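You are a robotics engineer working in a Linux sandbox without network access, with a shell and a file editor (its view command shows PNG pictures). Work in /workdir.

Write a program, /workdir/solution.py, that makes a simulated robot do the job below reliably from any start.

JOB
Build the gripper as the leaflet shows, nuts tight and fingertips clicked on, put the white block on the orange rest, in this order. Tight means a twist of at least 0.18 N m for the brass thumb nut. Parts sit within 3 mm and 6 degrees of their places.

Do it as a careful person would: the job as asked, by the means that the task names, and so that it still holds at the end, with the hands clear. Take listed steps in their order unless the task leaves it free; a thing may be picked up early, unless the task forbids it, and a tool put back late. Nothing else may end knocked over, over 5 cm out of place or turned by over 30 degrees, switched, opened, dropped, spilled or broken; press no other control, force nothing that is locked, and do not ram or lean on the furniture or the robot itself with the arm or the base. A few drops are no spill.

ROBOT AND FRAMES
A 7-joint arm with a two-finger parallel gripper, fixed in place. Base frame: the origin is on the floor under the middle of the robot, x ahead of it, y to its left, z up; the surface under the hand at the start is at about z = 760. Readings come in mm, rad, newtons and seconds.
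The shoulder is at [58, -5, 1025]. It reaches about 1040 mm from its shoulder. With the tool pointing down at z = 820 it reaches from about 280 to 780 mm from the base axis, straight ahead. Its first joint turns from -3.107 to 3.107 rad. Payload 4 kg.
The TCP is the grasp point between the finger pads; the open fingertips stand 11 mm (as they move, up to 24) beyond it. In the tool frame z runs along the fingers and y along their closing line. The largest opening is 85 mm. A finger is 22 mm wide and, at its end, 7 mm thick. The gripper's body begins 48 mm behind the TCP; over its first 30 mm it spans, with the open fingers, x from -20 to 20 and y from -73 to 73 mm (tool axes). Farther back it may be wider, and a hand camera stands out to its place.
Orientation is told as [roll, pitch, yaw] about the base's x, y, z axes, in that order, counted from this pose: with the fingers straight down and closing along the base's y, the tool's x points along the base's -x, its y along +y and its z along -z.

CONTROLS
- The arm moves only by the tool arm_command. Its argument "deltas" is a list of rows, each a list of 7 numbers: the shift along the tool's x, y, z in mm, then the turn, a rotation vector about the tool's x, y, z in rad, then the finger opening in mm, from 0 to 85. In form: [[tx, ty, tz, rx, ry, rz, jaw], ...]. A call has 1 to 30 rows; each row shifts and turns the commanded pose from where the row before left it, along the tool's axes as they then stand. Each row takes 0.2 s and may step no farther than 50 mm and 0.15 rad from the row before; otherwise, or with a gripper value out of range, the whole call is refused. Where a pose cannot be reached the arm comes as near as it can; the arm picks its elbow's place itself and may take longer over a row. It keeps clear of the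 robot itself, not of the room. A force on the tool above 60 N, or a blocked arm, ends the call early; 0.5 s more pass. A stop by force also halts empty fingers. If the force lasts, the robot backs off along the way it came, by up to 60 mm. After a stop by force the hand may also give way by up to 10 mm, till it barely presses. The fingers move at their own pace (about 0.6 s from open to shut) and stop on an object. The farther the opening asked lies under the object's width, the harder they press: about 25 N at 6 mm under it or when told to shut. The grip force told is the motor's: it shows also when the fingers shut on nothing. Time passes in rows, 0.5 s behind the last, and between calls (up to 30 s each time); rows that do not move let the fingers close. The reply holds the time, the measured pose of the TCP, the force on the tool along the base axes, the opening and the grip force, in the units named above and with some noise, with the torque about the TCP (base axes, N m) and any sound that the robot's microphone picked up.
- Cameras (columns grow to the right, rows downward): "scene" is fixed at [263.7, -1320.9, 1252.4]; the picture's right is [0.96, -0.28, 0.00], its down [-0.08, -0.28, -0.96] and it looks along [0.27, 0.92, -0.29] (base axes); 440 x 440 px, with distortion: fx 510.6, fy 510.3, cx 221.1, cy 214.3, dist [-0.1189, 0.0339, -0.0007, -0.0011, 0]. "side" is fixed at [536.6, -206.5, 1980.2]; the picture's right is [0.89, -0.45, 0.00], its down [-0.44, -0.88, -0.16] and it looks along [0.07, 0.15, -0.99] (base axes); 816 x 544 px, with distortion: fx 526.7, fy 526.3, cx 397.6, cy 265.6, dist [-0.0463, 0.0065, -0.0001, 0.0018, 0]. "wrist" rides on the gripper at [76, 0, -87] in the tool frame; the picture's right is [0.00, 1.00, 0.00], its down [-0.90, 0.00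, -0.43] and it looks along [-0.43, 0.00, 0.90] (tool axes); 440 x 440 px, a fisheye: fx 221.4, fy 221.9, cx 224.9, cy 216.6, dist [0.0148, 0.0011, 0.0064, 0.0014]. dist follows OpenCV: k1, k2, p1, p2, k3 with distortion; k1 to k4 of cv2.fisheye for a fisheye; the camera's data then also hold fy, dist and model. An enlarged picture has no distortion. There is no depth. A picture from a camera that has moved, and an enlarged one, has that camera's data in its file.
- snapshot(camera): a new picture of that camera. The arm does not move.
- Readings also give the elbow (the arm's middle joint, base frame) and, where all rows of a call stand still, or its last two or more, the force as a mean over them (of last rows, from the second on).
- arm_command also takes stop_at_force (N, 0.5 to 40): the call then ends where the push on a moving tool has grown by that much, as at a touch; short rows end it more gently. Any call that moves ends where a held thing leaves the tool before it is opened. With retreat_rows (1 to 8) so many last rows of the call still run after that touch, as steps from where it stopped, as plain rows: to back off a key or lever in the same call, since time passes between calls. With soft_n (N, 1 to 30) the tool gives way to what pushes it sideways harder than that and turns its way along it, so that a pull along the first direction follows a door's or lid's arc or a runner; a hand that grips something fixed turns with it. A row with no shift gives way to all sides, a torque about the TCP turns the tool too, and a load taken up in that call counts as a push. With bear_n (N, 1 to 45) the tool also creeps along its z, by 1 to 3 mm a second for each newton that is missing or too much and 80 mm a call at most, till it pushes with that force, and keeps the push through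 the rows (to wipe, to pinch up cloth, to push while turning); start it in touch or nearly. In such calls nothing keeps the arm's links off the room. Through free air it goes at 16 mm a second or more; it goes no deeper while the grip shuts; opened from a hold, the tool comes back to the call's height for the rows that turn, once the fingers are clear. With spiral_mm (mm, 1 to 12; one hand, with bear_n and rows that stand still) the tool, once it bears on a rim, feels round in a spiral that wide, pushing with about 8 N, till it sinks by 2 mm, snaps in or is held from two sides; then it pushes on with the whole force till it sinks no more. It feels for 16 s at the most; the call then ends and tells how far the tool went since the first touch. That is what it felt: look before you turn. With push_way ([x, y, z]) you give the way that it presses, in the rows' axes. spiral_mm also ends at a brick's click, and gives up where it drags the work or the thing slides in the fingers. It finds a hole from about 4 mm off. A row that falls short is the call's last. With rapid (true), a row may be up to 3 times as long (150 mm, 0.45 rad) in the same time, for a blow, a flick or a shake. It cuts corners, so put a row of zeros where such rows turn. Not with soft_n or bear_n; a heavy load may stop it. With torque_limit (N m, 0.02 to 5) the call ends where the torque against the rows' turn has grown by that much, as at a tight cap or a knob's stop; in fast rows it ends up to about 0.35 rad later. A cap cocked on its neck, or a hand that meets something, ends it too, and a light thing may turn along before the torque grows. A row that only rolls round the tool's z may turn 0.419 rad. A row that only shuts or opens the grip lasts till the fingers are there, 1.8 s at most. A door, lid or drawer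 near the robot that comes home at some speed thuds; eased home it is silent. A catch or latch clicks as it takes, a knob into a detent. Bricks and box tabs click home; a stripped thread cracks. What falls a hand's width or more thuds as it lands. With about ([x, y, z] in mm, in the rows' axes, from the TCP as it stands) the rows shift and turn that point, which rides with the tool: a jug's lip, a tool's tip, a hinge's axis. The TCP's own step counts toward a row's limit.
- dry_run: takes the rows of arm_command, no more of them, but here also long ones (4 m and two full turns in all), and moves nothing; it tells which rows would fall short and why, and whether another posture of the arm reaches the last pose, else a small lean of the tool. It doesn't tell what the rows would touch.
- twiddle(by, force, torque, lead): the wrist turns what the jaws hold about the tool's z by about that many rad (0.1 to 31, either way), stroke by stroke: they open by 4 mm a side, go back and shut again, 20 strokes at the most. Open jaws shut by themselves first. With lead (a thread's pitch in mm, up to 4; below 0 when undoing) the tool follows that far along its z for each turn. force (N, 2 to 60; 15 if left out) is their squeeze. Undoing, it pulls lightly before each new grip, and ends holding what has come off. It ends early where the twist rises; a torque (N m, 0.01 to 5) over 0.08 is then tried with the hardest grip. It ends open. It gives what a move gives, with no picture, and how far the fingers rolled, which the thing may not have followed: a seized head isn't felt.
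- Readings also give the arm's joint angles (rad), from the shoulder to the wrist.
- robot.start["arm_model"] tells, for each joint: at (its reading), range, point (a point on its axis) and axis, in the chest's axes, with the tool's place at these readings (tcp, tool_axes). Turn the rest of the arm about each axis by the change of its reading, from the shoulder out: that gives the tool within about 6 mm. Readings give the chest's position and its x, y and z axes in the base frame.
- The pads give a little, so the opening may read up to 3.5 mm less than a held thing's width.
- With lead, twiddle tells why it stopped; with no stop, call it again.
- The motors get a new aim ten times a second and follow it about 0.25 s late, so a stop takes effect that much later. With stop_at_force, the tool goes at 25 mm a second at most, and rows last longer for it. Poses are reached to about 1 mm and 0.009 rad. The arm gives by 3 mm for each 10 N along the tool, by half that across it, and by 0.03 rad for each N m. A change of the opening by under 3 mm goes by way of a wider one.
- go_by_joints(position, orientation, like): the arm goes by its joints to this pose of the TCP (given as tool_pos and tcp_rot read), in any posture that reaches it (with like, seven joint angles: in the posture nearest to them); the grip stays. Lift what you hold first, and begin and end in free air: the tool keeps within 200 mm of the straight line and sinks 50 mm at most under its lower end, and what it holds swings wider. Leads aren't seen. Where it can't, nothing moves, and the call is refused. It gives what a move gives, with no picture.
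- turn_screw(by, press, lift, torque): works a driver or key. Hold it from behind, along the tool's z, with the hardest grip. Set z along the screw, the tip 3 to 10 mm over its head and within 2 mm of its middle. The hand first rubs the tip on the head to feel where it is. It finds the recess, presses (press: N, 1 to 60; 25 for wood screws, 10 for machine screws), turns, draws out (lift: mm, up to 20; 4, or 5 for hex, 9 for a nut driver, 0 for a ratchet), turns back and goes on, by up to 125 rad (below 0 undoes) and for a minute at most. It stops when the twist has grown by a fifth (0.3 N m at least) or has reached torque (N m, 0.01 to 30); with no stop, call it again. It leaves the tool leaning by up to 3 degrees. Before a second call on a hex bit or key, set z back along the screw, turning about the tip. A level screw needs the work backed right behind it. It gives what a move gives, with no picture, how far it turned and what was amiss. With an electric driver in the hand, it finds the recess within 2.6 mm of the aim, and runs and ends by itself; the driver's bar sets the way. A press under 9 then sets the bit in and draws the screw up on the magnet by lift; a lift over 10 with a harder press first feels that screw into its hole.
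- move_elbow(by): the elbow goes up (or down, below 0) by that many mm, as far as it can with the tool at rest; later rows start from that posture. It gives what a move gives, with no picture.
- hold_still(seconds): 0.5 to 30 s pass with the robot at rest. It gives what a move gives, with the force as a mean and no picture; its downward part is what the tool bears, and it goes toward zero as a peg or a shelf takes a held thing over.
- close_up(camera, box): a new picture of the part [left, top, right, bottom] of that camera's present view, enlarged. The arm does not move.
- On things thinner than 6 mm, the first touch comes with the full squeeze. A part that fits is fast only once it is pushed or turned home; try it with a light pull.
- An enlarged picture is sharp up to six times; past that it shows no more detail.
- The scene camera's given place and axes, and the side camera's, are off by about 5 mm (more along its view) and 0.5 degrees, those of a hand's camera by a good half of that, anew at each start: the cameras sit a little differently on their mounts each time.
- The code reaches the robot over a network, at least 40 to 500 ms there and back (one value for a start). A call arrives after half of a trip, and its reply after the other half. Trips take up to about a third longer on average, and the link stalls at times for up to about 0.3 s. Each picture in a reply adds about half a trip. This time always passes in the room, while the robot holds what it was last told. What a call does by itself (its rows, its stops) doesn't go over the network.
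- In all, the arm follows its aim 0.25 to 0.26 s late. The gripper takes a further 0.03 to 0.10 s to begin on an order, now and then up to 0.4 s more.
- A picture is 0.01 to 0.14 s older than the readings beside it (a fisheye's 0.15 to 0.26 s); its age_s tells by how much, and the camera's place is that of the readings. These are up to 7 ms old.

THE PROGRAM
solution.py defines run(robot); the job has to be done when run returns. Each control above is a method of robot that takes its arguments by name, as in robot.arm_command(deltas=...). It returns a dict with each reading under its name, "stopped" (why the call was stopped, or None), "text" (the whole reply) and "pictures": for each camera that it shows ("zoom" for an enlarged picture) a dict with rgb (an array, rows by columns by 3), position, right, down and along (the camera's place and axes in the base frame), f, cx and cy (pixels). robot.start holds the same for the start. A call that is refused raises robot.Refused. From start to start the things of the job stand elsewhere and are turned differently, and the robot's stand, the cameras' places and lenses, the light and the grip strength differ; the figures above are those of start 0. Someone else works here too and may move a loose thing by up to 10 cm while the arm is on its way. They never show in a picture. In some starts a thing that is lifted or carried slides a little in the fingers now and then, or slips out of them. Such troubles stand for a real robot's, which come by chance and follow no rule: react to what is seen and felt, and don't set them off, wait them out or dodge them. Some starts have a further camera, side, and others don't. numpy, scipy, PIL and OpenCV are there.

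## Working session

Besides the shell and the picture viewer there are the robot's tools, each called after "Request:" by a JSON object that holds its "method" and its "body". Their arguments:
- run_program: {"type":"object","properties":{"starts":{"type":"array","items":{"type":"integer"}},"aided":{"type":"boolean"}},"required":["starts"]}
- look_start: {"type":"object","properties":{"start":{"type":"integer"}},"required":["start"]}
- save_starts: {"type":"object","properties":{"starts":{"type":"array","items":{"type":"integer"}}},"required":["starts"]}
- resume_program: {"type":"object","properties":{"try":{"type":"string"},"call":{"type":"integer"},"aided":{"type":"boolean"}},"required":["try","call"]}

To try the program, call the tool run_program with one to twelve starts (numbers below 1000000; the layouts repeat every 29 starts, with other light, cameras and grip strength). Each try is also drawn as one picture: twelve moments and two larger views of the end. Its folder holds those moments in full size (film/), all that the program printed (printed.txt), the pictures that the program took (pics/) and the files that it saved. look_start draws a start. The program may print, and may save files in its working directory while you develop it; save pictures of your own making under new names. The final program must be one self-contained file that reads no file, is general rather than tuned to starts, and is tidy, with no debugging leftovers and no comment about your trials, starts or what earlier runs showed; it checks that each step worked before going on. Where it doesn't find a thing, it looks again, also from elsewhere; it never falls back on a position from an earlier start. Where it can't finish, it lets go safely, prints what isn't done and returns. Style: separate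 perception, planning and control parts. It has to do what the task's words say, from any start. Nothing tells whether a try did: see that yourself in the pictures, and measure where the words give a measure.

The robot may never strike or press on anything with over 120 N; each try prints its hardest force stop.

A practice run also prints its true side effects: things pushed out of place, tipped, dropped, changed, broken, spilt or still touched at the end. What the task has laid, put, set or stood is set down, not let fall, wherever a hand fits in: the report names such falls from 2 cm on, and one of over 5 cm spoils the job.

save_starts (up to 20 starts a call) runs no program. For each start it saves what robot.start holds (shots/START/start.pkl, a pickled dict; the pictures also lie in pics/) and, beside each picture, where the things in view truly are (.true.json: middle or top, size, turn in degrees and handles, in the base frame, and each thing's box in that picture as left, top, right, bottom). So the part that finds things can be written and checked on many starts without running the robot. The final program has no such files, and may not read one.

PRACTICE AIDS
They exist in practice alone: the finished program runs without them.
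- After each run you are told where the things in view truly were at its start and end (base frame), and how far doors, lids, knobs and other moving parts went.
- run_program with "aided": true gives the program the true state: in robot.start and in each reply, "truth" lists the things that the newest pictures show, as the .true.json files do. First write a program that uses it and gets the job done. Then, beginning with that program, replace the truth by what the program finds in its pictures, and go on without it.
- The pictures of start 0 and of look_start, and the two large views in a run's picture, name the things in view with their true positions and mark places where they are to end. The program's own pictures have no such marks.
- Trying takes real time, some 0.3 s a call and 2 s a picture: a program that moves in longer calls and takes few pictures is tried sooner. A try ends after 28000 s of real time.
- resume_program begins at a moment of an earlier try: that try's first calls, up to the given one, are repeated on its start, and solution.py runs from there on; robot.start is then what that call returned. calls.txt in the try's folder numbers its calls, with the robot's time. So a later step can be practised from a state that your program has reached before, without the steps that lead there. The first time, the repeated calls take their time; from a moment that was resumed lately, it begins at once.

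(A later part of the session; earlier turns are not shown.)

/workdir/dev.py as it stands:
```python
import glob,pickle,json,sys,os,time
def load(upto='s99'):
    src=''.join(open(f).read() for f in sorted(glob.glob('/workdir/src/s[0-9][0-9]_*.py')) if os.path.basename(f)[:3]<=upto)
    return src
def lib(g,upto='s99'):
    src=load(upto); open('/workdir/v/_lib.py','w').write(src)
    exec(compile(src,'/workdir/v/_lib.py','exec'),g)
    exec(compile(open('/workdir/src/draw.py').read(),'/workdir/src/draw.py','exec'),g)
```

```bash
cd /workdir; cat src/s70_arm* src/s75_scout*
```

```text
# ======================================================================================
# Control: the arm and its camera
# ======================================================================================

class Setback(Exception):
    """A step did not work out; the caller may try it another way."""

    tries_used = 1


class Missing(Setback):
    """A whole search did not bring a part to light."""

    tries_used = 4


class Unreachable(Setback):
    """The arm refused a move."""


class Arm:
    """Moves the tool, and keeps track of the pose that it was last told to take."""

    def __init__(self, robot):
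        self.robot, self.reading = robot, robot.start
        self.reach = Reach(robot.start)
        self.aim, self.jaw, self.heard = self.pose, WIDEST, ""

    @property
    def pose(self):
        return pose(self.reading["tool_pos"], Rotation.from_euler("xyz", self.reading["tcp_rot"]).as_matrix() @ DOWN)

    @property
    def width(self):
        return self.reading["width"]

    @property
    def joints(self):
        return np.array(self.reading["joint angles"], float)

    @property
    def is_gripping(self):
        return self.reading["grip_force"] > 3.5 and self.width > 2

    def mean_force(self):
        return np.array(self.call("arm_command", deltas=self.still_rows(2))["mean force"], float)

    def call(self, control, **arguments):
        try:
            self.reading = getattr(self.robot, control)(**arguments)
        except self.robot.Refused as refusal:
            raise Unreachable(f"the arm refused a move ({refusal})") from refusal
        self.heard += self.reading.get("heard", "")
        return self.reading

    def rows(self, path, step=45.0, angle_step=0.14):
        rows, here = [], self.aim
        for goal in path:
            shift, spin = goal[:3, 3] - here[:3, 3], turn_vector(here[:3, :3].T @ goal[:3, :3])
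            count = int(max(length(shift) / step, length(spin) / angle_step)) + 1
            for done in range(count):
                axes = here[:3, :3] @ turn(spin * done / count)
                rows.append([*map(float, np.r_[axes.T @ shift, spin] / count), float(self.jaw)])
            here = goal
        return rows

    def still_rows(self, count):
        return [[0.0] * 6 + [float(self.jaw)]] * count

    def follow(self, path, step=45.0, pause=0, **options):
        """Goes along the poses; tells whether it came to their end."""
        rows = self.rows(path, step) + self.still_rows(pause)
        for first in range(0, len(rows), 30):
            reply = self.call("arm_command", deltas=rows[first:first + 30], **options)
            if reply["stopped"] or any("out of reach" in key for key in reply):
                start = self.aim
                self.rest()
                if "as much as was asked" in (reply["stopped"] or ""):
                    self.aim = nearest_on_path([start, *path], self.aim[:3, 3])
                return False
        self.aim = path[-1]
        return True

    def move(self, path, step=45.0, pause=0):
        if not self.follow(path, step, pause):
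            raise Setback("the arm did not get where it was sent")

    def rest(self):
        """Lets the arm come to rest, and counts further moves from where it then stands."""
        self.call("hold_still", seconds=0.5)
        self.aim = self.pose

    def set_jaw(self, opening):
        self.jaw = float(np.clip(opening, 0, WIDEST))
        self.call("arm_command", deltas=self.still_rows(1))

    def twiddle(self):
        """Turns a nut on for a while, and ends with the fingers open. Tells whether it came tight."""
        reply = self.call("twiddle", by=31, force=15, torque=TIGHT, lead=1.0)
        self.jaw = self.width
        self.rest()
        return "rose to the torque" in (reply["stopped"] or "")

    def go_by_joints(self, goal):
        angles = Rotation.from_matrix(goal[:3, :3] @ DOWN).as_euler("xyz")
        reply = self.call("go_by_joints", position=goal[:3, 3].tolist(), orientation=angles.tolist(),
                          like=self.reach.joints(goal).tolist())
        self.aim = goal
        if reply["stopped"]:
            self.rest()
            raise Setback("the arm was stopped on its way")

    def swing_to(self, goal):
        """Goes through free air into the posture with the elbow up: by the joints, or else pose by pose."""
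        try:
            self.go_by_joints(goal)
        except Unreachable:
            if not self.follow([*self.reach.sweep(self.joints, goal)[1:-1], goal]):
                raise
            with suppress(Unreachable):
                self.go_by_joints(goal)


class Camera:
    """The hand camera."""

    def __init__(self, arm):
        self.arm, self.lens = arm, arm.robot.start["pictures"]["wrist"]
        self.mount = np.eye(4)
        self._seats = [inverse(arm.pose) @ camera_pose(self.lens)]

    @property
    def seat(self):
        """The camera's told pose in the tool's frame, averaged over all readings."""
        seats = np.array(self._seats)
        return pose(seats[:, :3, 3].mean(0), Rotation.from_matrix(seats[:, :3, :3]).mean().as_matrix())

    def zoom(self, target, radius, blockers=()):
        """An enlarged picture of a ball round the target."""
        local = apply(inverse(self.arm.pose @ self.seat @ self.mount), target)
        ring = local + np.array(circle(0, 0, radius)) @ axes_along(local, X)[:, :2].T
        slopes = ring[:, :2] / np.maximum(ring[:, 2:], 0.3 * length(local))
        middle, half = (slopes.max(0) + slopes.min(0)) / 2, max(np.ptp(slopes, axis=0).max() / 2, 0.16)
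        window = np.c_[middle + rectangle(-half, half, -half, half), np.ones(4)]
        corners = lens_pixels(self.lens, apply(camera_pose(self.lens), window))
        size = np.array(self.lens["rgb"].shape[1::-1])
        low = np.clip([corners[[0, 3], 0].max(), corners[:2, 1].max()], 0, size - 40)
        high = np.clip([corners[1:3, 0].min(), corners[2:, 1].min()], low + 40, size)
        picture = self.arm.robot.close_up(camera="wrist", box=np.rint(np.r_[low, high]).astype(int).tolist())
        view = View(picture["pictures"]["zoom"], self.mount, blockers)
        view.coarsen(target, 0.3)
        self._seats.append(inverse(self.arm.pose) @ view.told)
        view.tool = view.told @ inverse(self.seat)
        view.blockers.append((hand_shape(int(round(self.arm.width))), view.tool))
        return view


class Pilot:
    """Flies the hand over the bench."""

    def __init__(self, arm, bench):
        self.arm, self.bench = arm, bench

    def airspace(self, unseen_height=55):
        return Airspace(self.arm.reach, self.bench, unseen_height)

    def body(self, load=None):
        """Points of the hand, and of what it holds, in the tool's frame."""
        hand = [box_lattice(hand_boxes(opening), (3, 4, 8)).reshape(-1, 3)
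                for opening in (self.arm.jaw, self.arm.width)]
        return np.vstack(hand + ([] if load is None else [apply(load.in_tool, load.kind.solid.skin[::4])]))

    def go(self, goal, load=None):
        """Goes to a pose. A load is carried low where the hand need not lean much."""
        arm = self.arm
        if load and max(lean_of(arm.aim), lean_of(goal)) < 32 * DEG:
            *path, last = self.airspace(33).low_path(arm.aim, arm.joints, goal, self.body(load))
            arm.move([*path, last])
        else:
            first, last = self.airspace().route(arm.aim, arm.joints, goal, self.body(load))
            if not np.allclose(first, arm.aim):
                arm.move([first])
        arm.swing_to(last)
        if np.allclose(last, goal):
            arm.move([goal], pause=1)
        elif not arm.follow([goal], step=5.0, pause=2, stop_at_force=6):
            arm.move([last], step=10.0)
            raise Setback("the hand met something on its way down")

    def go_to_see(self, target, seen_at, yaw):
        """Brings the hand to where it has a point at a given place before it, with nothing in between."""
        airspace, body = self.airspace(), self.body()
        screens = self.bench.assembly() + self.bench.cartons()
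        ring = target + at_height(circle(0, 0, 12), 8)

        def hidden_share(tool):
            eye = apply(tool, CAMERA_IN_TOOL[:3, 3])
            return max((solid.hides(apply(inverse(frame), ring), apply(inverse(frame), eye)).mean()
                        for solid, frame in screens), default=0.0)

        for farther in (0, 25, 60):
            tools = [tool for tool in self.arm.reach.viewpoints(target, seen_at + farther * Z, yaw)[:120]
                     if airspace.headroom(tool, body) > 8]
            for tool in sorted(tools[:40], key=lambda tool: round(3 * hidden_share(tool)))[:9:4]:
                try:
                    return self.go(tool)
                except Unreachable:
                    continue
        raise Setback("there is no place to look from")


class Scout:
    """Takes the pictures, and keeps what is known of the bench up to date."""

    FAR, NEAR = (60, 0, 290), ((90, -45, 105), (15, 45, 90))
    TILES = ((-160, -90), (-480, -90), (-480, 150), (-160, 150), (160, 150), (480, 150), (480, -90), (160, -90))
    BACK_TILES = ((-140, 300), (-400, 300), (120, 300))
    # Looks at the jig: the point in its frame, where that is before the hand, the hand's turn, the picture's radius.
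    JIG_LOOKS = (((-60, 0, 50), (90, 0, 110), -100, 110), ((-60, 0, 50), (0, 0, 85), -100, 80),
                 ((50, 0, 60), (10, 0, 100), 0, 100), ((50, 0, 60), (100, 0, 90), 100, 100),
                 ((-60, 0, 50), (0, 0, 85), 100, 80))

    def __init__(self, pilot):
        self.pilot, self.arm, self.bench = pilot, pilot.arm, pilot.bench
        self.camera = Camera(self.arm)

    def picture(self, target, radius):
        return self.camera.zoom(target, radius, self.bench.assembly() + self.bench.cartons())

    def look(self, target, seen_at, yaw, radius):
        self.pilot.go_to_see(target, np.array(seen_at, float), yaw)
        return self.picture(target, radius)

    def places_for_jig(self):
        """Where the first pictures show something like the orange rest, then places all round the front."""
        rests = [entry for picture in self.arm.robot.start["pictures"].values()
                 for entry in orange_rests(picture["rgb"], partial(lens_pixels, picture), TABLE_Z)]
        for _, frame in sorted(rests, key=lambda entry: entry[0])[:4]:
            yield frame[:3, 3]
        for azimuth in (0, 30, -30, 60, -60):
            yield np.r_[(self.arm.reach.shoulder + turn(Z * azimuth * DEG) @ X * 460)[:2], TABLE_Z + DECK_Z]

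    def find_jig(self):
        for place in self.places_for_jig():
            view = self.look(place, (40, 0, 250), self.arm.reach.easy_yaw(place), 200)
            for _, rest in orange_rests(view.rgb, view.project, TABLE_Z)[:2]:
                grade, jig = fit_jig_roughly([view], rest)
                if grade > 0.25 and self.measure_jig(jig):
                    return
        raise Setback("the jig was not found")

    def measure_jig(self, jig):
        """Measures the jig's pose and the camera's mount; tells whether the jig is really there."""
        views, easy_yaw = [], self.arm.reach.easy_yaw(jig[:3, 3])
        for point, seen_at, spin, radius in self.JIG_LOOKS:
            self.pilot.go_to_see(apply(jig, point), np.array(seen_at, float), easy_yaw + spin * DEG)
            views.append(self.picture(apply(jig, point), radius))
        mount, jig = calibrate(views, *guess_mount(views, jig), hold_height=False)
        if support(views, JIG, jig) < 0.4:
            return False
        self.bench.jig = jig
        jig[2, 3] = self.bench.ground.table_z = self.felt_height(apply(jig, REST_MIDDLE)) - DECK_Z
        self.camera.mount, self.bench.jig = calibrate(views, mount, jig, hold_height=True)
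        return True

    def felt_height(self, point):
        """The height of a surface near a point, by two light touches with the shut fingers."""
        arm = self.arm
        arm.set_jaw(0)
        above = pose(point + Z * (tip_reach(0) + 22), turn(Z * arm.reach.easy_yaw(point)) @ DOWN)
        self.pilot.go(above)
        for depth, step in ((44, 2.0), (8, 0.8)):
            if arm.follow([shifted(arm.aim, -depth * Z)], step=step, stop_at_force=3):
                raise Setback("the fingers did not feel the orange rest")
            height = arm.pose[2, 3] - tip_reach(0)
            arm.move([shifted(arm.aim, 4 * Z)], pause=1)
        arm.move([above])
        return height

    def overview(self, place):
        self.arm.jaw = WIDEST
        place = np.r_[place[:2], self.bench.ground.table_z]
        return self.look(place, self.FAR, heading(self.bench.jig[:3, 1]) + np.pi, 195)

    def glimpse(self, views):
        """Renews what is known of the loose parts in wide pictures."""
        bench = self.bench
        kinds = [kind for kind in bench.unseated_kinds()
                 if kind is not BLOCK or (kind in bench.tumbled and not bench.has(BLOCK))]
        for part in bench.glimpsed + bench.examined:
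            if part.kind in kinds and any(view.shows(view.project(part.frame[:3, 3]), 40) for view in views):
                bench.forget(part)
        for view in views:
            scan = Scan(view, view.ground_point(bench.ground.table_z + 12), 250)
            allowed = bench.open_ground(scan) & bench.is_in_work_area(scan.chart.points, 20)
            bench.note_glimpses(find_parts(scan, kinds, bench.ground, allowed, bench.tumbled))

    def survey(self, shift=0.0):
        """Looks over the whole work area, and behind it too if the block does not show there."""
        bench = self.bench
        views = [self.overview(apply(bench.jig, (x + shift * np.sign(x), y, 0))) for x, y in self.TILES]
        if sum(solid is MAT for solid, _ in bench.ground.slabs) < 2:
            bench.ground.slabs = bench.cartons() + find_mats(views, bench.jig)
        self.seek_block(views)
        for x, y in self.BACK_TILES:
            if not bench.has(BLOCK):
                self.seek_block([self.overview(apply(bench.jig, (x + shift, y, 0)))])
        self.glimpse(views)

    def seek_block(self, views):
        """Follows up what looks like the white block in wide pictures, and notes the box that it lies on."""
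        if self.bench.has(BLOCK):
            return
        ground, found = self.bench.ground, []
        glimpses = [sighting for sighting in (find_block(view, ground.table_z) for view in views) if sighting]
        for glimpse in sorted(distinct(glimpses), key=lambda sighting: -sighting.grade)[:3]:
            middle = middle_of(BLOCK, glimpse.frame)
            yaw = self.arm.reach.easy_yaw(middle)
            wide = self.look(middle, (70, -50, 190), yaw, 150)
            glimpse = find_block(wide, ground.table_z)
            if glimpse:
                pair = [wide, self.look(middle_of(BLOCK, glimpse.frame), (0, 50, 120), yaw, 85)]
                frame = fit_pose(pair, BLOCK.solid, glimpse.frame, 8, springs=level_springs(False), rounds=14)
                found.append((judged(pair, BLOCK, frame), wide))
                if found[-1][0].grade > 0.7:
                    break
        if found:
            block, wide = max(found, key=lambda entry: entry[0].grade)
            if block.grade > BLOCK.sure:
                self.bench.note_examined(block)
                if block.frame[2, 3] > ground.table_z + 20 and not self.bench.cartons():
                    ground.slabs.append(find_carton(wide, block.frame, ground.table_z))

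    def examine(self, glimpse):
        """Looks closely at a glimpsed part, from two sides."""
        bench = self.bench
        kinds = [kind for kind in bench.unseated_kinds()
                 if kind is glimpse.kind or kind.colour == glimpse.kind.colour == "grey"]
        with suppress(Setback):
            if kinds:
                middle, radius = middle_of(glimpse.kind, glimpse.frame), max(kind.solid.radius for kind in kinds) + 20
                yaw = self.arm.reach.easy_yaw(middle)
                yaw += wrap(2 * (heading(glimpse.frame[:3, 0]) - yaw)) / 2 * (glimpse.kind.colour == "grey")
                self.arm.jaw = WIDEST
                views = [self.look(middle, seen_at, yaw, radius) for seen_at in self.NEAR]
                part = identify(views, kinds, middle, bench.ground_under(glimpse), bench.tumbled)
                if part.grade > part.kind.sure - 0.05 * (part.kind in bench.tumbled) and bench.is_possible(part):
                    bench.note_examined(part)
        bench.forget(glimpse)

    def follow_leads(self, kind):
        """Examines what may be a part of a kind, the likeliest first, till one is found."""
        bench = self.bench
        for _ in range(8):
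            leads = [glimpse for glimpse in bench.glimpsed
                     if glimpse.kind is kind or glimpse.kind.colour == kind.colour == "grey"]
            if leads and not bench.has(kind):
                self.examine(max(leads, key=lambda lead: lead.grade + 0.3 * (lead.kind is kind)))

    def locate(self, kind):
        """A loose part of a kind, seen closely enough to take it, with its neighbours seen closely too."""
        bench = self.bench
        for search in (None, self.survey, partial(self.search_jig, kind), partial(self.survey, 70)):
            if search:
                search()
                bench.tumbled.add(kind)
            self.follow_leads(kind)
            for part in sorted(bench.examined, key=lambda part: -part.grade - bench.is_over_jig(part.frame[:3, 3])):
                if part.kind is kind:
                    for neighbour in bench.neighbours(part, 35):
                        if any(neighbour is glimpse for glimpse in bench.glimpsed):
                            self.examine(neighbour)
                    if any(part is other for other in bench.examined):
                        return part
        raise Missing(f"no {kind.name} was found")

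    def confirm(self, part):
        """How a part's pose has to be corrected, by a picture from where the hand now is."""
        middle = middle_of(part.kind, part.frame)
        view = self.picture(middle, part.kind.solid.radius + 12)
        springs = np.diag([3, 3, 300] + [3e6, 3e6, 1e3])
        frame = fit_pose([view], part.kind.solid, part.frame, 2.5, springs=springs)
        seen = judged([view], part.kind, frame, by_colour=False)
        if seen.grade < 0.33 or length(middle_of(part.kind, seen.frame) - middle) > 3:
            raise Setback("it is no longer where it was seen")
        return seen.frame @ inverse(part.frame)

    def in_hand(self, load):
        """The load, with its pose in the tool's frame as a picture shows it."""
        kind = load.kind
        view = self.picture(middle_of(kind, self.arm.pose @ load.in_tool), kind.solid.radius + 10)
        return load._replace(in_tool=inverse(view.tool) @ find_in_hand(view, kind, view.tool @ load.in_tool).frame)

    def inspect(self, kind, seat):
        """The sighting of a part that should lie on its seat, from two sides."""
        self.arm.jaw = WIDEST
        middle, yaw = middle_of(kind, seat), yaw_of(self.arm.aim)
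        views = [self.look(middle, seen_at, yaw, kind.solid.radius + 20) for seen_at in self.NEAR[::-1]]
        return find_on_seat(views, kind, seat)

    def check_seat(self, step):
        """Takes note of a part that lies on its seat or just over it, so that it is fitted anew."""
        part = self.inspect(step.kind, self.bench.jig @ step.seat)
        if part.grade > 0.5:
            self.bench.note_examined(part)

    def search_jig(self, kind):
        """Looks for a part that has fallen onto the jig, at any of its levels."""
        bench, found = self.bench, []
        self.arm.jaw = WIDEST
        for x, y, spin in ((-55, 0, 0), (55, 0, 0), (0, 0, np.pi)):
            middle = apply(bench.jig, (x, y, PLATE_Z))
            view = self.look(middle, (60, 0, 190), self.arm.reach.easy_yaw(middle) + np.pi / 2 + spin, 150)
            scan = Scan(view, middle, 190)
            scan.explain(bench.assembly())
            for level in (6, PLATE_Z, DECK_Z - 4):
                ground = Ground(bench.ground.table_z + level)
                found += filter(bench.is_possible, find_parts(scan, [kind], ground, ~bench.open_ground(scan), [kind]))
        bench.note_glimpses(distinct(found)[:3])
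```

```bash
cd /workdir; cat src/s80_build* src/s85_job* src/s90_run*; cat v/log.py
```

```text
class Load(namedtuple("Load", "kind in_tool width opening")):
    """A part in the hand: its pose in the tool's frame, its width there, and how far the fingers open to let it go."""

    @property
    def grip(self):
        return Grip(inverse(self.in_tool), self.width, 0.0)


class Handler:
    """Takes parts up, lowers them onto their places and lets them go."""

    APPROACH = 30.0

    def __init__(self, scout):
        self.scout, self.pilot, self.arm, self.bench = scout, scout.pilot, scout.arm, scout.bench
        self.load, self.failed_tools = None, []

    def planner(self, but=None):
        slack = 0.0 if self.load is None else 1.0
        return Planner(self.arm.reach, self.bench.ground, self.bench.things(but), self.failed_tools, slack)

    def held_pose(self):
        return self.arm.pose @ self.load.in_tool

    def tool_for(self, goal):
        return goal @ inverse(self.load.in_tool)

    def height_over(self, goal):
        return self.arm.pose[2, 3] - self.tool_for(goal)[2, 3]

    def check_hold(self):
        if not self.arm.is_gripping:
            raise Setback("it slipped out of the fingers")

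    def withdraw(self):
        self.arm.move([shifted(self.arm.aim, self.APPROACH * way_out(self.arm.aim))], step=10)

    def close_on(self, part, carry):
        """Grips a part where it lies."""
        arm, grip = self.arm, carry.grip
        tool, arm.jaw = carry.start.frame @ grip.tool, carry.start.opening
        self.pilot.go(shifted(tool, self.APPROACH * way_out(tool)))
        tool = self.scout.confirm(part) @ tool
        if arm.follow([shifted(tool, self.APPROACH * way_out(tool)), tool], step=2.5, stop_at_force=4):
            arm.set_jaw(max(grip.width - part.kind.squeeze, 1.0))
            if arm.is_gripping and -4 < arm.width - grip.width < 1.5:
                miss = apply(inverse(arm.pose), tool[:3, 3]) * (1, 0, 1)
                self.load = Load(part.kind, pose(miss) @ inverse(grip.tool), grip.width, carry.end.opening)
                return
            arm.set_jaw(max(carry.start.opening, arm.width + 4))
        self.failed_tools.append(tool)
        self.withdraw()
        raise Setback("the fingers did not get a good hold of it")

    def take(self, part, carry):
        """Grips a part and lifts it; one that lies under a piece of the jig is first drawn out from there."""
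        arm, shift = self.arm, None
        if self.bench.is_over_jig(part.frame[:3, 3], 30) and part.frame[2, 3] < self.bench.jig[2, 3] + PLATE_Z:
            shift = self.planner().sidestep(part.kind, part.frame, carry.grip)
        self.close_on(part, carry)
        if shift is None:
            arm.move([shifted(arm.aim, 4 * Z)], step=2)
            arm.move([shifted(arm.aim, self.APPROACH * Z)], step=10)
        elif not arm.follow([shifted(arm.aim, offset) for offset in (Z, shift + Z, shift + 80 * Z)], step=3,
                            stop_at_force=4):
            self.set_down_here()
            raise Setback("it caught on the jig")
        self.check_hold()

    def hover(self, goal, height):
        """Brings the held part over a goal, and looks how it sits in the hand."""
        self.pilot.go(shifted(self.tool_for(goal), height * Z), self.load)
        self.check_hold()
        self.load = self.scout.in_hand(self.load)

    def let_go(self):
        self.arm.set_jaw(self.load.opening)
        self.load = None
        self.withdraw()

    def lay_down(self, goal):
        self.hover(goal, 20)
        tool = self.tool_for(goal)
        if self.arm.follow([shifted(tool, 20 * Z), shifted(tool, 8 * Z)], step=4, stop_at_force=3):
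            self.arm.follow([shifted(tool, -5 * Z)], step=1.0, stop_at_force=2.5)
        laid = Sighting(self.load.kind, self.held_pose(), 1.0, 1e3)
        self.let_go()
        self.bench.note_glimpses([laid])

    def put_aside(self):
        """Lays the held part on a mat, whichever way up that can be done."""
        kind, planner = self.load.kind, self.planner()
        for postures in (upright_postures(kind), side_postures(kind), [(DOWN @ self.load.in_tool[:3, :3], 0.0)]):
            station = planner.put_down(kind, self.load.grip,
                                       *planner.resting_places(kind, self.arm.aim[:3, 3], postures, spots=4))
            if station:
                self.load = self.load._replace(opening=station.opening)
                return self.lay_down(station.frame)
        raise Setback("there is no place to put it down")

    def set_down_here(self):
        """Lowers the held part onto whatever is under it, and lets it go."""
        depth = self.arm.aim[2, 3] - self.bench.ground.table_z
        self.arm.follow([shifted(self.arm.aim, -depth * Z)], step=3, stop_at_force=3)
        self.let_go()

    def steer_to(self, tool):
        """Goes to a pose, and trims away what the readings show to be left of the way."""
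        arm = self.arm
        if arm.follow([tool], step=3, pause=1, stop_at_force=5):
            for _ in range(3):
                miss = (tool[:3, 3] - arm.pose[:3, 3]) * (1, 1, 0)
                if length(miss) < 0.45:
                    break
                arm.move([shifted(arm.aim, 0.8 * miss)], pause=1)

    def slide_down(self, goal):
        """Lowers the held part, giving way to its guides, till it bears. Tells how far over the goal that is."""
        arm = self.arm
        for _ in range(6):
            arm.follow([shifted(arm.aim, -Z * (self.height_over(goal) + 1.8))], step=1.2, stop_at_force=5)
            stuck_at = self.height_over(goal)
            if stuck_at < 1.0:
                break
            for _ in range(4):
                force = arm.mean_force()
                arm.move([shifted(arm.aim, force * (0.15, 0.15, 0) - Z * np.clip(0.3 * (7 - force[2]), -1, 1.5))])
                if self.height_over(goal) < max(stuck_at - 1.5, 1.0):
                    break
            else:
                break
        return self.height_over(goal)

    def insert(self, goal, travel):
        """Slides the held part down its guides to the goal; after a first try, well into them will do."""
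        arm, kind = self.arm, self.load.kind
        arm.heard = ""
        for tries, offset in enumerate([(0, 0), (0, 0)] + circle(0, 0, 1.1)[::6]):
            self.hover(goal, travel + 14)
            station = self.planner().put_down(kind, self.load.grip, goal[None])
            if station is None:
                raise Setback("it has shifted too far in the fingers")
            self.load = self.load._replace(opening=station.opening)
            self.steer_to(shifted(self.tool_for(goal), np.r_[offset, travel + 1.5]))
            self.slide_down(goal)
            self.check_hold()
            self.load = self.scout.in_hand(self.load)
            height = np.clip((self.held_pose() - goal)[2, 3], -3, max(1.8, min(0.4 * travel, 4.0) * (tries > 0)))
            if "snap" in arm.heard or misfit(kind, self.held_pose(), shifted(goal, height * Z)) < 0.7:
                return
            arm.move([shifted(arm.aim, Z * (self.tool_for(goal)[2, 3] + travel + 14 - arm.aim[2, 3]))], step=4)
        raise Setback("it does not go onto its place")

    def click_on(self, goal):
        """Presses a fingertip that stands on its tab home, harder and harder till it snaps."""
        arm, tool = self.arm, self.tool_for(goal)
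        for depth in (2, 4, 7, 10):
            if "snap" not in arm.heard:
                arm.move([shifted(arm.aim, Z * (tool[2, 3] - depth - arm.aim[2, 3]))], step=1.0)
        if "snap" not in arm.heard:
            arm.move([shifted(tool, 25 * Z)], step=3)
            raise Setback("it did not click")
        arm.move([shifted(arm.aim, Z * (arm.pose[2, 3] - arm.aim[2, 3]))], step=3, pause=1)

    def nudge(self, shift):
        """Moves a held part a little way along the level, as far as it goes easily."""
        self.arm.follow([shifted(self.arm.aim, shift * (1, 1, 0))], step=0.5, pause=1, stop_at_force=4)

    def tighten(self, nut, seat):
        """Runs down a nut that stands on its stud, and tightens it. Tells whether it came tight."""
        arm, width = self.arm, NUT.pinches[0].width
        tool = pose(np.r_[seat[:2, 3], nut[2, 3] + 4.5 + tip_reach(width)],
                    turn(Z * arm.reach.easy_yaw(seat[:3, 3])) @ DOWN)
        arm.jaw, is_tight = width + 10, False
        self.pilot.go(shifted(tool, 25 * Z))
        if arm.follow([tool], step=2.5, stop_at_force=4):
            for _ in range(4):
                if not is_tight and arm.pose[2, 3] - tip_reach(width) > seat[2, 3] + 3.5:
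                    is_tight = arm.twiddle()
        self.withdraw()
        return is_tight


class Builder:
    """Works through the steps of the leaflet, and checks each one before the next."""

    def __init__(self, robot):
        self.arm, self.bench = Arm(robot), Bench()
        self.pilot = Pilot(self.arm, self.bench)
        self.scout = Scout(self.pilot)
        self.handler = Handler(self.scout)
        self.moves, self.upset_at, self.flaws = 0, None, []

    def prepare(self):
        self.persist("finding the jig", self.scout.find_jig, 2)
        self.persist("looking over the parts", self.scout.survey, 3)

    def build(self):
        for step in STEPS[len(self.bench.seated):]:
            self.complete(step)

    def complete(self, step):
        self.moves, self.handler.failed_tools = 0, []
        part = self.persist(f"fitting the {step.kind.name}", partial(self.place, step), 12)
        if step.kind is NUT:
            part = self.persist("tightening the thumb nut", partial(self.tighten, step), 4)
        elif step.kind is FINGERTIP:
            part = self.persist("centring the fingertip", partial(self.centre, step, part), 3)
        self.bench.seated.append(part)

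    def persist(self, work, attempt, tries):
        """Repeats an attempt until it ends without a setback."""
        while tries > 0:
            try:
                self.tidy_up()
                return attempt()
            except Setback as setback:
                tries -= setback.tries_used
                print(f"Setback in {work}: {setback}.")
        raise Setback(f"{work} did not work out")

    def tidy_up(self):
        """After a setback: lays aside what is still held, and looks again where things may have moved."""
        handler = self.handler
        if handler.load and self.arm.is_gripping:
            handler.put_aside()
        elif handler.load:
            self.bench.tumbled.add(handler.load.kind)
            self.upset_at, handler.load = middle_of(handler.load.kind, handler.held_pose()), None
            handler.withdraw()
        if self.upset_at is not None:
            place, self.upset_at = self.upset_at, None
            self.scout.glimpse([self.scout.overview(place)])
            if self.bench.is_over_jig(place, 60):
                step = STEPS[len(self.bench.seated)]
                self.scout.check_seat(step)
                if not any(self.bench.is_over_jig(part.frame[:3, 3]) for part in self.bench.examined):
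                    self.scout.search_jig(step.kind)

    def take(self, part, carry):
        self.upset_at = middle_of(part.kind, part.frame)
        self.bench.forget(part)
        self.handler.take(part, carry)
        self.upset_at = None

    def fetch(self, kind, seat):
        """Takes up a part so that it can go onto the seat; one that lies badly is first laid out on a mat."""
        for _ in range(5):
            part = self.scout.locate(kind)
            planner = self.handler.planner(but=part)
            carry = planner.to_seat(kind, part.frame, seat)
            detour = planner.to_mat(kind, part.frame) if carry is None or carry.cost > 2.2 + self.moves else None
            if detour and (carry is None or detour.cost < carry.cost + 0.5):
                self.moves += 1
                self.take(part, detour)
                self.handler.lay_down(detour.end.frame)
                self.bench.tumbled.add(kind)
            elif carry:
                self.take(part, carry)
                return carry.end.frame
            else:
                self.bench.forget(part)
                break
        raise Setback("it cannot be taken as it lies")

    def seat_for(self, step):
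        """Where a part goes: a nut as far as its thread, a fingertip to its finger, which has some play."""
        bench = self.bench
        if step.kind is not FINGERTIP:
            return shifted(bench.jig @ step.seat, THREAD_LENGTH * (step.kind is NUT) * Z)
        kind = LEFT_FINGER if step.seat[1, 3] > 0 else RIGHT_FINGER
        number = [earlier.kind for earlier in STEPS].index(kind)
        bench.seated[number] = self.scout.inspect(kind, bench.jig @ STEPS[number].seat)
        return bench.seated[number].frame @ inverse(STEPS[number].seat) @ step.seat

    def place(self, step):
        """Brings a part to its seat, and returns its sighting there."""
        kind, handler = step.kind, self.handler
        seat = self.seat_for(step)
        goal = self.fetch(kind, seat)
        if kind is FINGERTIP:
            handler.insert(shifted(goal, SNAP_TRAVEL * Z), step.travel - SNAP_TRAVEL)
            handler.click_on(goal)
            handler.nudge(middle_of(kind, self.bench.jig @ step.seat) - middle_of(kind, handler.held_pose()))
            handler.let_go()
            return Sighting(kind, seat, 0.0, 0.0)
        handler.insert(goal, step.travel - THREAD_LENGTH * (kind is NUT))
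        handler.let_go()
        self.upset_at = middle_of(kind, seat)
        part = self.scout.inspect(kind, seat)
        if part.grade < 0.35 or misfit(kind, part.frame, seat) > 0.8:
            raise Setback("it does not sit right")
        self.upset_at = None
        return part

    def tighten(self, step):
        seat = self.bench.jig @ step.seat
        is_tight = self.handler.tighten(self.scout.inspect(NUT, seat).frame, seat)
        nut = self.scout.inspect(NUT, seat)
        if not is_tight or misfit(NUT, nut.frame, seat) > 0.8:
            raise Setback("it is not tight on the cover yet")
        return nut

    def centre(self, step, tip):
        """Checks a clicked fingertip, and shifts it with its finger if that stands askew in its play."""
        seat = self.bench.jig @ step.seat
        for nudges in range(3):
            tip = self.scout.inspect(FINGERTIP, tip.frame)
            carry = self.handler.planner().to_seat(FINGERTIP, tip.frame, seat)
            if misfit(FINGERTIP, tip.frame, seat) < 0.6 or nudges == 2 or carry is None:
                break
            with suppress(Setback):
                self.handler.close_on(tip, carry)
                self.handler.nudge(middle_of(FINGERTIP, seat) - middle_of(FINGERTIP, tip.frame))
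                self.handler.let_go()
        if tip.grade < 0.35 or misfit(FINGERTIP, tip.frame, seat) > 1:
            self.flaws.append("a fingertip has clicked but is not seen on its place")
        return tip

    def leave(self):
        """Lets go of what is still held, and lifts the hand clear."""
        handler = self.handler
        for action in (handler.put_aside, handler.set_down_here):
            with suppress(Setback):
                if handler.load and self.arm.is_gripping:
                    action()
        with suppress(Setback):
            self.arm.move([self.pilot.airspace().raised(self.arm.aim, self.bench.ground.table_z + 240)])

    def report(self):
        left = [f"the {step.kind.name} is not fitted" for step in STEPS[len(self.bench.seated):]] + self.flaws
        return "Not done: " + "; ".join(left) + "." if left else "The gripper is built and the block is on its rest."


def run(robot):
    builder = Builder(robot)
    try:
        builder.prepare()
        builder.build()
    except Setback as setback:
        print(f"Stopped: {setback}.")
    builder.leave()
    print(builder.report())

# ---- dev wrapper: logging, checkpoints, resume
import builtins,traceback
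LOG=open('log.txt','w'); np.set_printoptions(precision=1,suppress=True,linewidth=220,sign=' ')
def log(*a): LOG.write(' '.join(map(str,a))+'\n'); LOG.flush()
def print(*a): log('!!',*a); builtins.print(*a)
KN={k.name:k for k in KINDS}
TN={'servo':'gripper servo','gear arm with seven teeth':'gear arm','gear arm with six teeth':'gear arm','link':'finger link','left finger':'gripper finger','right finger':'gripper finger','spacer':'nylon spacer','cover':'gear cover','thumb nut':'brass thumb nut','fingertip':'fingertip','white block':'white block'}
G=dict(n=0,truth=[],views=0,b=None)
os.makedirs('vw',exist_ok=True)
def sh(k): return k.name.replace('gear arm with ','').replace(' teeth','')
def terr(kind,frame):
    c=[t for t in G['truth'] or [] if t['name']==TN[kind.name]]
    if not c: return ''
    t=min(c,key=lambda t:length(middle_of(kind,frame)-t['centre']))
    return 'err%s tilt%s'%(middle_of(kind,frame)-t['centre'],t.get('tilt'))
def sg(s): return '%s g%.2f %s t%.0f %s'%(sh(s.kind),s.grade,middle_of(s.kind,s.frame).round(),angle_between(s.frame[:3,2],Z)/DEG,terr(s.kind,s.frame))
def diff(a,b,kind=None):
    p=kind.solid.centre if kind else np.zeros(3)
    return 'd%s r%s'%(a[:3,:3].T@(apply(b,p)-apply(a,p)),turn_vector(a[:3,:3].T@b[:3,:3])/DEG)
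class Proxy:
    def __init__(s,r): s.r=r; s.start=r.start; s.Refused=r.Refused
    def __getattr__(s,name):
        f=getattr(s.r,name)
        def g(**k):
            G['n']+=1
            try: r=f(**k)
            except s.Refused as e:
                log('   #%d refused'%G['n'],name,e)
                if name=='go_by_joints':
                    a=G['b'].arm; log('     from',a.pose[:3,3],np.array(a.reading['tcp_rot'])/DEG,a.joints/DEG,'to',np.array(k['position']),np.array(k['orientation'])/DEG,np.array(k.get('like',0))/DEG)
                raise
            if isinstance(r,dict):
                if r.get('truth') and name=='close_up': G['truth']=r['truth']
                opts={a:b for a,b in k.items() if a not in('deltas','position','orientation','like','box','camera')}
                extra={a:b for a,b in r.items() if a not in STD and not a.startswith('stopped')}
                if name!='close_up': G['last']=(name,k.get('deltas'))
                if name!='close_up' and (r.get('stopped') or extra or (opts and name!='hold_still' and 'stop_at_force' not in k)):
                    log('   #%d'%G['n'],name[:7],opts,'z%.1f'%r['tool_pos'][2],'F',np.array(r['contact_force']),'Tz %.2f'%r['torque'][2],'w%.1f g%.0f'%(r['width'],r['grip_force']),(r.get('stopped') or '').replace('the force on the tool changed by as much as was asked','FORCE')[:(24 if 'stop_at_force' in k else 300)],extra or '')
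            return r
        return g
STD={'mean force',"joints allow a turn about the tool's z of",'stopped in row','clock','tool_pos','tcp_rot','contact_force','torque','width','grip_force','joint angles','elbow','chest position','chest axes','stopped','text','pictures','truth'}
def hook(obj,name,after):
    f=obj[name] if isinstance(obj,dict) else getattr(obj,name)
    def g(*a,**k):
        t0=time.process_time(); r=f(*a,**k); G['dt']=time.process_time()-t0; after(r,*a,**k); return r
    obj.__setitem__(name,g) if isinstance(obj,dict) else setattr(obj,name,g)
def _zoom(v,cam,*a,**k):
    G['views']+=1; v.n=G['views']; b=G['b']
    pickle.dump(dict(jpg=cv2.imencode('.png',v.rgb)[1],f=v.f,cx=v.middle[0],cy=v.middle[1],told=v.told,mount=cam.mount,tool=v.tool,width=cam.arm.width,truth=G['truth'],state=state(b),call=G['n']),open('vw/%d.pkl'%v.n,'wb'))
def state(b):
    e=lambda l:[(s.kind.name,)+tuple(s[1:]) for s in l]
    return dict(jig=b.bench.jig,tz=b.bench.ground.table_z,slabs=[(None if s is MAT else s.high,f) for s,f in b.bench.ground.slabs],seated=e(b.bench.seated),glimpsed=e(b.bench.glimpsed),examined=e(b.bench.examined),load=b.handler.load and e([b.handler.load])[0],aim=b.arm.aim,jaw=b.arm.jaw,mount=b.scout.camera.mount,seats=b.scout.camera._seats[-60:],n=G['n'])
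def restore(b,S):
    d=lambda l:[Sighting(KN[s[0]],*s[1:]) for s in l]
    B=b.bench; B.jig=S['jig']; B.ground.table_z=S['tz']; B.ground.slabs=[(MAT if h is None else slab_shape(2*h[0],2*h[1],h[2]),f) for h,f in S['slabs']]
    B.seated,B.glimpsed,B.examined=d(S['seated']),d(S['glimpsed']),d(S['examined']); b.arm.aim=S['aim']; b.arm.jaw=S['jaw']; b.scout.camera.mount=S['mount']; b.scout.camera._seats=S['seats']; G['n']=S['n']
hook(Camera,'zoom',_zoom)
AIM=open('aim.txt','w')
def _aim(r,a,*x,**k):
    e=inverse(a.aim)@a.pose; AIM.write('%d %s %s %s %s\n'%(G['n'],G['last'][0][:5],k or '',a.pose[:3,3]-a.aim[:3,3],turn_vector(e)/DEG)); AIM.flush()
for n_ in ('follow','swing_to','set_jaw'): hook(Arm,n_,_aim)
g_=globals()
hook(g_,'calibrate',lambda r,v,*a,**k:log('cal',r[1][:3,3],'%.2f'%(heading(r[1][:3,0])/DEG),r[0][:3,3],[round(float(support([x],JIG,r[1])),2) for x in v]))
hook(g_,'identify',lambda r,v,*a,**k:log('  id v%d'%v[0].n,sg(r),'%.0fs'%G['dt']))
hook(g_,'find_in_hand',lambda r,v,k,e:log('  hand v%d g%.2f'%(v.n,r.grade),'d',v.tool[:3,:3].T@(middle_of(k,r.frame)-middle_of(k,e)),'r',v.tool[:3,:3].T@turn_vector(r.frame[:3,:3]@e[:3,:3].T)/DEG,terr(k,r.frame),'aim',diff(G['b'].arm.aim,v.tool)))
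hook(Scout,'survey',lambda r,s,*a,**k:log('survey v%d'%G['views'],'; '.join('%s %.2f'%(sh(x.kind),x.grade) for x in s.bench.glimpsed+s.bench.examined),[2*c[0].high for c in s.bench.cartons()]))
hook(Scout,'confirm',lambda r,s,p:log('  confirm v%d'%G['views'],diff(p.frame,r@p.frame,p.kind),terr(p.kind,r@p.frame)))
hook(Scout,'inspect',lambda r,s,k,seat:log('  inspect v%d g%.2f'%(G['views']-1,r.grade),diff(seat,r.frame,k),terr(k,r.frame)))
def _cy(cy): return 'None' if not cy else '%.1f(g%.1f s%.1f e%.1f) w%.0f o%.0f/%.0f lean %.0f/%.0f %.0fs'%(cy.cost,cy.grip.cost,cy.start.cost,cy.end.cost,cy.grip.width,cy.start.opening,cy.end.opening,lean_of(cy.start.frame@cy.grip.tool)/DEG,lean_of(cy.end.frame@cy.grip.tool)/DEG,G['dt'])
hook(Planner,'to_seat',lambda r,*a:log('  to_seat',_cy(r)))
hook(Planner,'to_mat',lambda r,*a:log('  to_mat',_cy(r)))
hook(Handler,'take',lambda r,b,p,c:log('  took w%.1f g%.0f'%(b.arm.width,b.arm.reading['grip_force'])))
_complete=Builder.complete
def complete(b,step):
    k=len(b.bench.seated); S=state(b); S['start']=G['start']; S['pos']=b.arm.reading['tool_pos']; S['clock']=b.arm.reading['clock']
    pickle.dump(S,open('state%d.pkl'%k,'wb')); log('STEP',k,sh(step.kind),'call',G['n'],'clock %.0f real %.0f cpu %.0f'%(b.arm.reading['clock'],time.time()-G['t0'],time.process_time()))
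    if k>=G.get('stop',99): raise Setback('dev stop')
    return _complete(b,step)
Builder.complete=complete
hook(Handler,'slide_down',lambda r,h,goal:log('  slide',h.arm.pose[:3,3]-h.tool_for(goal)[:3,3],'F',np.array(h.arm.reading['contact_force'])))
hook(Handler,'steer_to',lambda r,h,t:log('  steer',h.arm.pose[:3,3]-t[:3,3]))
hook(Handler,'click_on',lambda r,h,g:log('  clicked',h.arm.pose[:3,3]-h.tool_for(g)[:3,3]))
hook(g_,'misfit',lambda r,*a:r>0.5 and log('  misfit %.2f'%r))
hook(Handler,'nudge',lambda r,h,s:log('  nudge',s,'F',np.array(h.arm.reading['contact_force'])))
if os.path.exists('/workdir/v/NONUT'):
    Builder.tighten=lambda b,step:b.scout.inspect(NUT,b.bench.jig@step.seat)
_init,_prepare,_run=Builder.__init__,Builder.prepare,run
def init(b,robot): _init(b,robot); G['b']=b
def prepare(b): restore(b,G['S']) if 'S' in G else _prepare(b)
Builder.__init__,Builder.prepare=init,prepare
def run(robot):
    G['t0']=time.time(); P=Proxy(robot)
    if robot.start.get('clock',99)>5:
        f=open('/workdir/v/resume.txt').read().split(); G['S']=pickle.load(open('/workdir/runs/%s/state%s.pkl'%tuple(f[:2]),'rb')); log('resume',f)
        if len(f)>2: G['stop']=int(f[2])
        P.start=dict(G['S']['start'],**{k:v for k,v in robot.start.items() if k!='pictures'})
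        if 'tool_pos' not in robot.start: P.start.update(robot.hold_still(seconds=0.5)); P.start['pictures']=G['S']['start']['pictures']
    G['start']={k:v for k,v in P.start.items() if k!='truth'}; G['start']['pictures']={'wrist':P.start['pictures']['wrist']}
    try: _run(P)
    except Exception: log(traceback.format_exc()); raise
    log('END call',G['n'],'clock %.0f real %.0f cpu %.0f'%(G['b'].arm.reading['clock'],time.time()-G['t0'],time.process_time()))
```

```bash
cd /workdir; cat v/k9.py; cat v/vw.py; cat py; cat v/sum.py; cat v/ed.py; ls runs | tail -30
```

```text
from vw import *
import time
v=getv('027_start26',85); B=v.B; t=time.time()
scan=Scan(v,apply(B.jig,(0,0,PLATE_Z)),190); scan.explain(B.assembly()); found=[]
for level in (6,PLATE_Z,DECK_Z-4):
    r=find_parts(scan,[LINK],Ground(B.ground.table_z+level),~B.open_ground(scan),[LINK])
    print(level,[(round(s.grade,2),middle_of(LINK,s.frame).round().tolist(),bool(B.is_possible(s))) for s in r],'%.0fs'%(time.time()-t)); found+=filter(B.is_possible,r)
lead=distinct(found)[0]
vs=[getv('027_start26',n) for n in (86,87)]
p=identify(vs,[LINK],middle_of(LINK,lead.frame),B.ground_under(lead),[LINK]); print(p.grade,middle_of(LINK,p.frame),p.frame[2,2])
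S=pickle.load(open('runs/027_start26/state4.pkl','rb')); P=Planner(Reach(S['start']),B.ground,B.assembly())
for f in (P.to_seat(LINK,p.frame,B.jig@STEPS[4].seat),P.to_mat(LINK,p.frame)):
    print(f and (f.cost,f.grip.width,lean_of(f.start.frame@f.grip.tool)/DEG,P.sidestep(LINK,p.frame,f.grip)),'%.0fs'%(time.time()-t))
import dev; from dev import *; dev.lib(globals())
np.set_printoptions(precision=1,suppress=True,linewidth=200)
KN={k.name:k for k in KINDS}
def getv(run,n):
    run=glob.glob('/workdir/runs/'+run+'*')[0] if not os.path.isdir('/workdir/runs/'+run) else '/workdir/runs/'+run
    z=pickle.load(open('%s/vw/%d.pkl'%(run,n),'rb')); S=z['state']; t=z['told']
    B=Bench(); d=lambda l:[Sighting(KN[s[0]],*s[1:]) for s in l]
    B.jig=S['jig']; B.ground.table_z=S['tz']; B.ground.slabs=[(MAT if h is None else slab_shape(2*h[0],2*h[1],h[2]),f) for h,f in S['slabs']]
    B.seated,B.glimpsed,B.examined=d(S['seated']),d(S['glimpsed']),d(S['examined'])
    v=View(dict(rgb=cv2.imdecode(z['jpg'],1),f=z['f'],cx=z['cx'],cy=z['cy'],position=t[:3,3],right=t[:3,0],down=t[:3,1],along=t[:3,2]),z['mount'],B.assembly()+B.cartons())
    v.tool=z['tool']; v.blockers.append((hand_shape(int(round(z['width']))),v.tool)); v.B=B; v.S=S; v.truth=z['truth']; v.n=n
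    return v
if __name__=='__main__':
    ims=[]; k=float(os.environ.get('K',1))
    for a in sys.argv[2:]:
        run,n=(a.split(':') if ':' in a else (sys.argv[1],a)); n=n.rstrip('r'); v=getv(run,int(n)); B=v.B
        items=[(p.kind.solid,p.frame) for p in B.glimpsed+B.examined]
        if v.S['load']: items.append((KN[v.S['load'][0]].solid,v.tool@v.S['load'][1]))
        elif B.jig is not None and len(B.seated)<len(STEPS) and length((v.tool[:3,3]-B.jig[:3,3])[:2])<170: items.append((STEPS[len(B.seated)].kind.solid,B.jig@STEPS[len(B.seated)].seat))
        im=overlay(v,[] if a.endswith('r') else items,k=1); s=480*k/max(im.shape[:2]); ims.append(label(cv2.resize(im,None,fx=s,fy=s,interpolation=cv2.INTER_AREA),a))
    sheet(ims,min(len(ims),int(os.environ.get('N',3))),'v/a.png')
#!/bin/bash
cd /workdir; PYTHONPATH=/workdir:$PYTHONPATH exec python "$@"
import re,glob,sys,numpy as np
for f in sorted(glob.glob('/workdir/runs/%s*/log.txt'%sys.argv[1]),key=lambda f:int(f.split('start')[1].split('/')[0])):
    s=open(f).read(); L=s.splitlines(); step=''; out=[]; tr={}
    for l in L:
        if l.startswith('STEP'): step=l.split()[1]
        if l.startswith('  steer'): tr[step]=tr.get(step,0)+1
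        if l.startswith('!!') and 'is built' not in l: out.append(step+':'+l.split(': ',1)[-1][:28])
        if 'Traceback' in l: out.append('CRASH')
        if 'refused' in l and not l.startswith('!!'): out.append(step+':ref')
    print(f.split('/')[-2][4:],re.sub(r'.*END ','',L[-1])[:44],'mat',s.count('  took')-15,'retry',{k:v for k,v in tr.items() if v>1},' | '.join(out)[:330])
def sub(path,pairs):
    s=open(path).read()
    for a,b in pairs:
        assert s.count(a)==1,(path,a[:60],s.count(a))
        s=s.replace(a,b)
    open(path,'w').write(s)
def between(path,a,b):
    s=open(path).read(); i=s.index(a); return s[i:s.index(b,i)] if b else s[i:]
022_start7
022_start8
022_start9
023_start6
024_start6
025_start0
025_start10
025_start11
025_start12
025_start15
025_start16
025_start17
025_start19
025_start20
025_start22
025_start4
025_start6
026_start4
027_start13
027_start14
027_start15
027_start16
027_start18
027_start21
027_start23
027_start24
027_start25
027_start26
027_start28
027_start6
```

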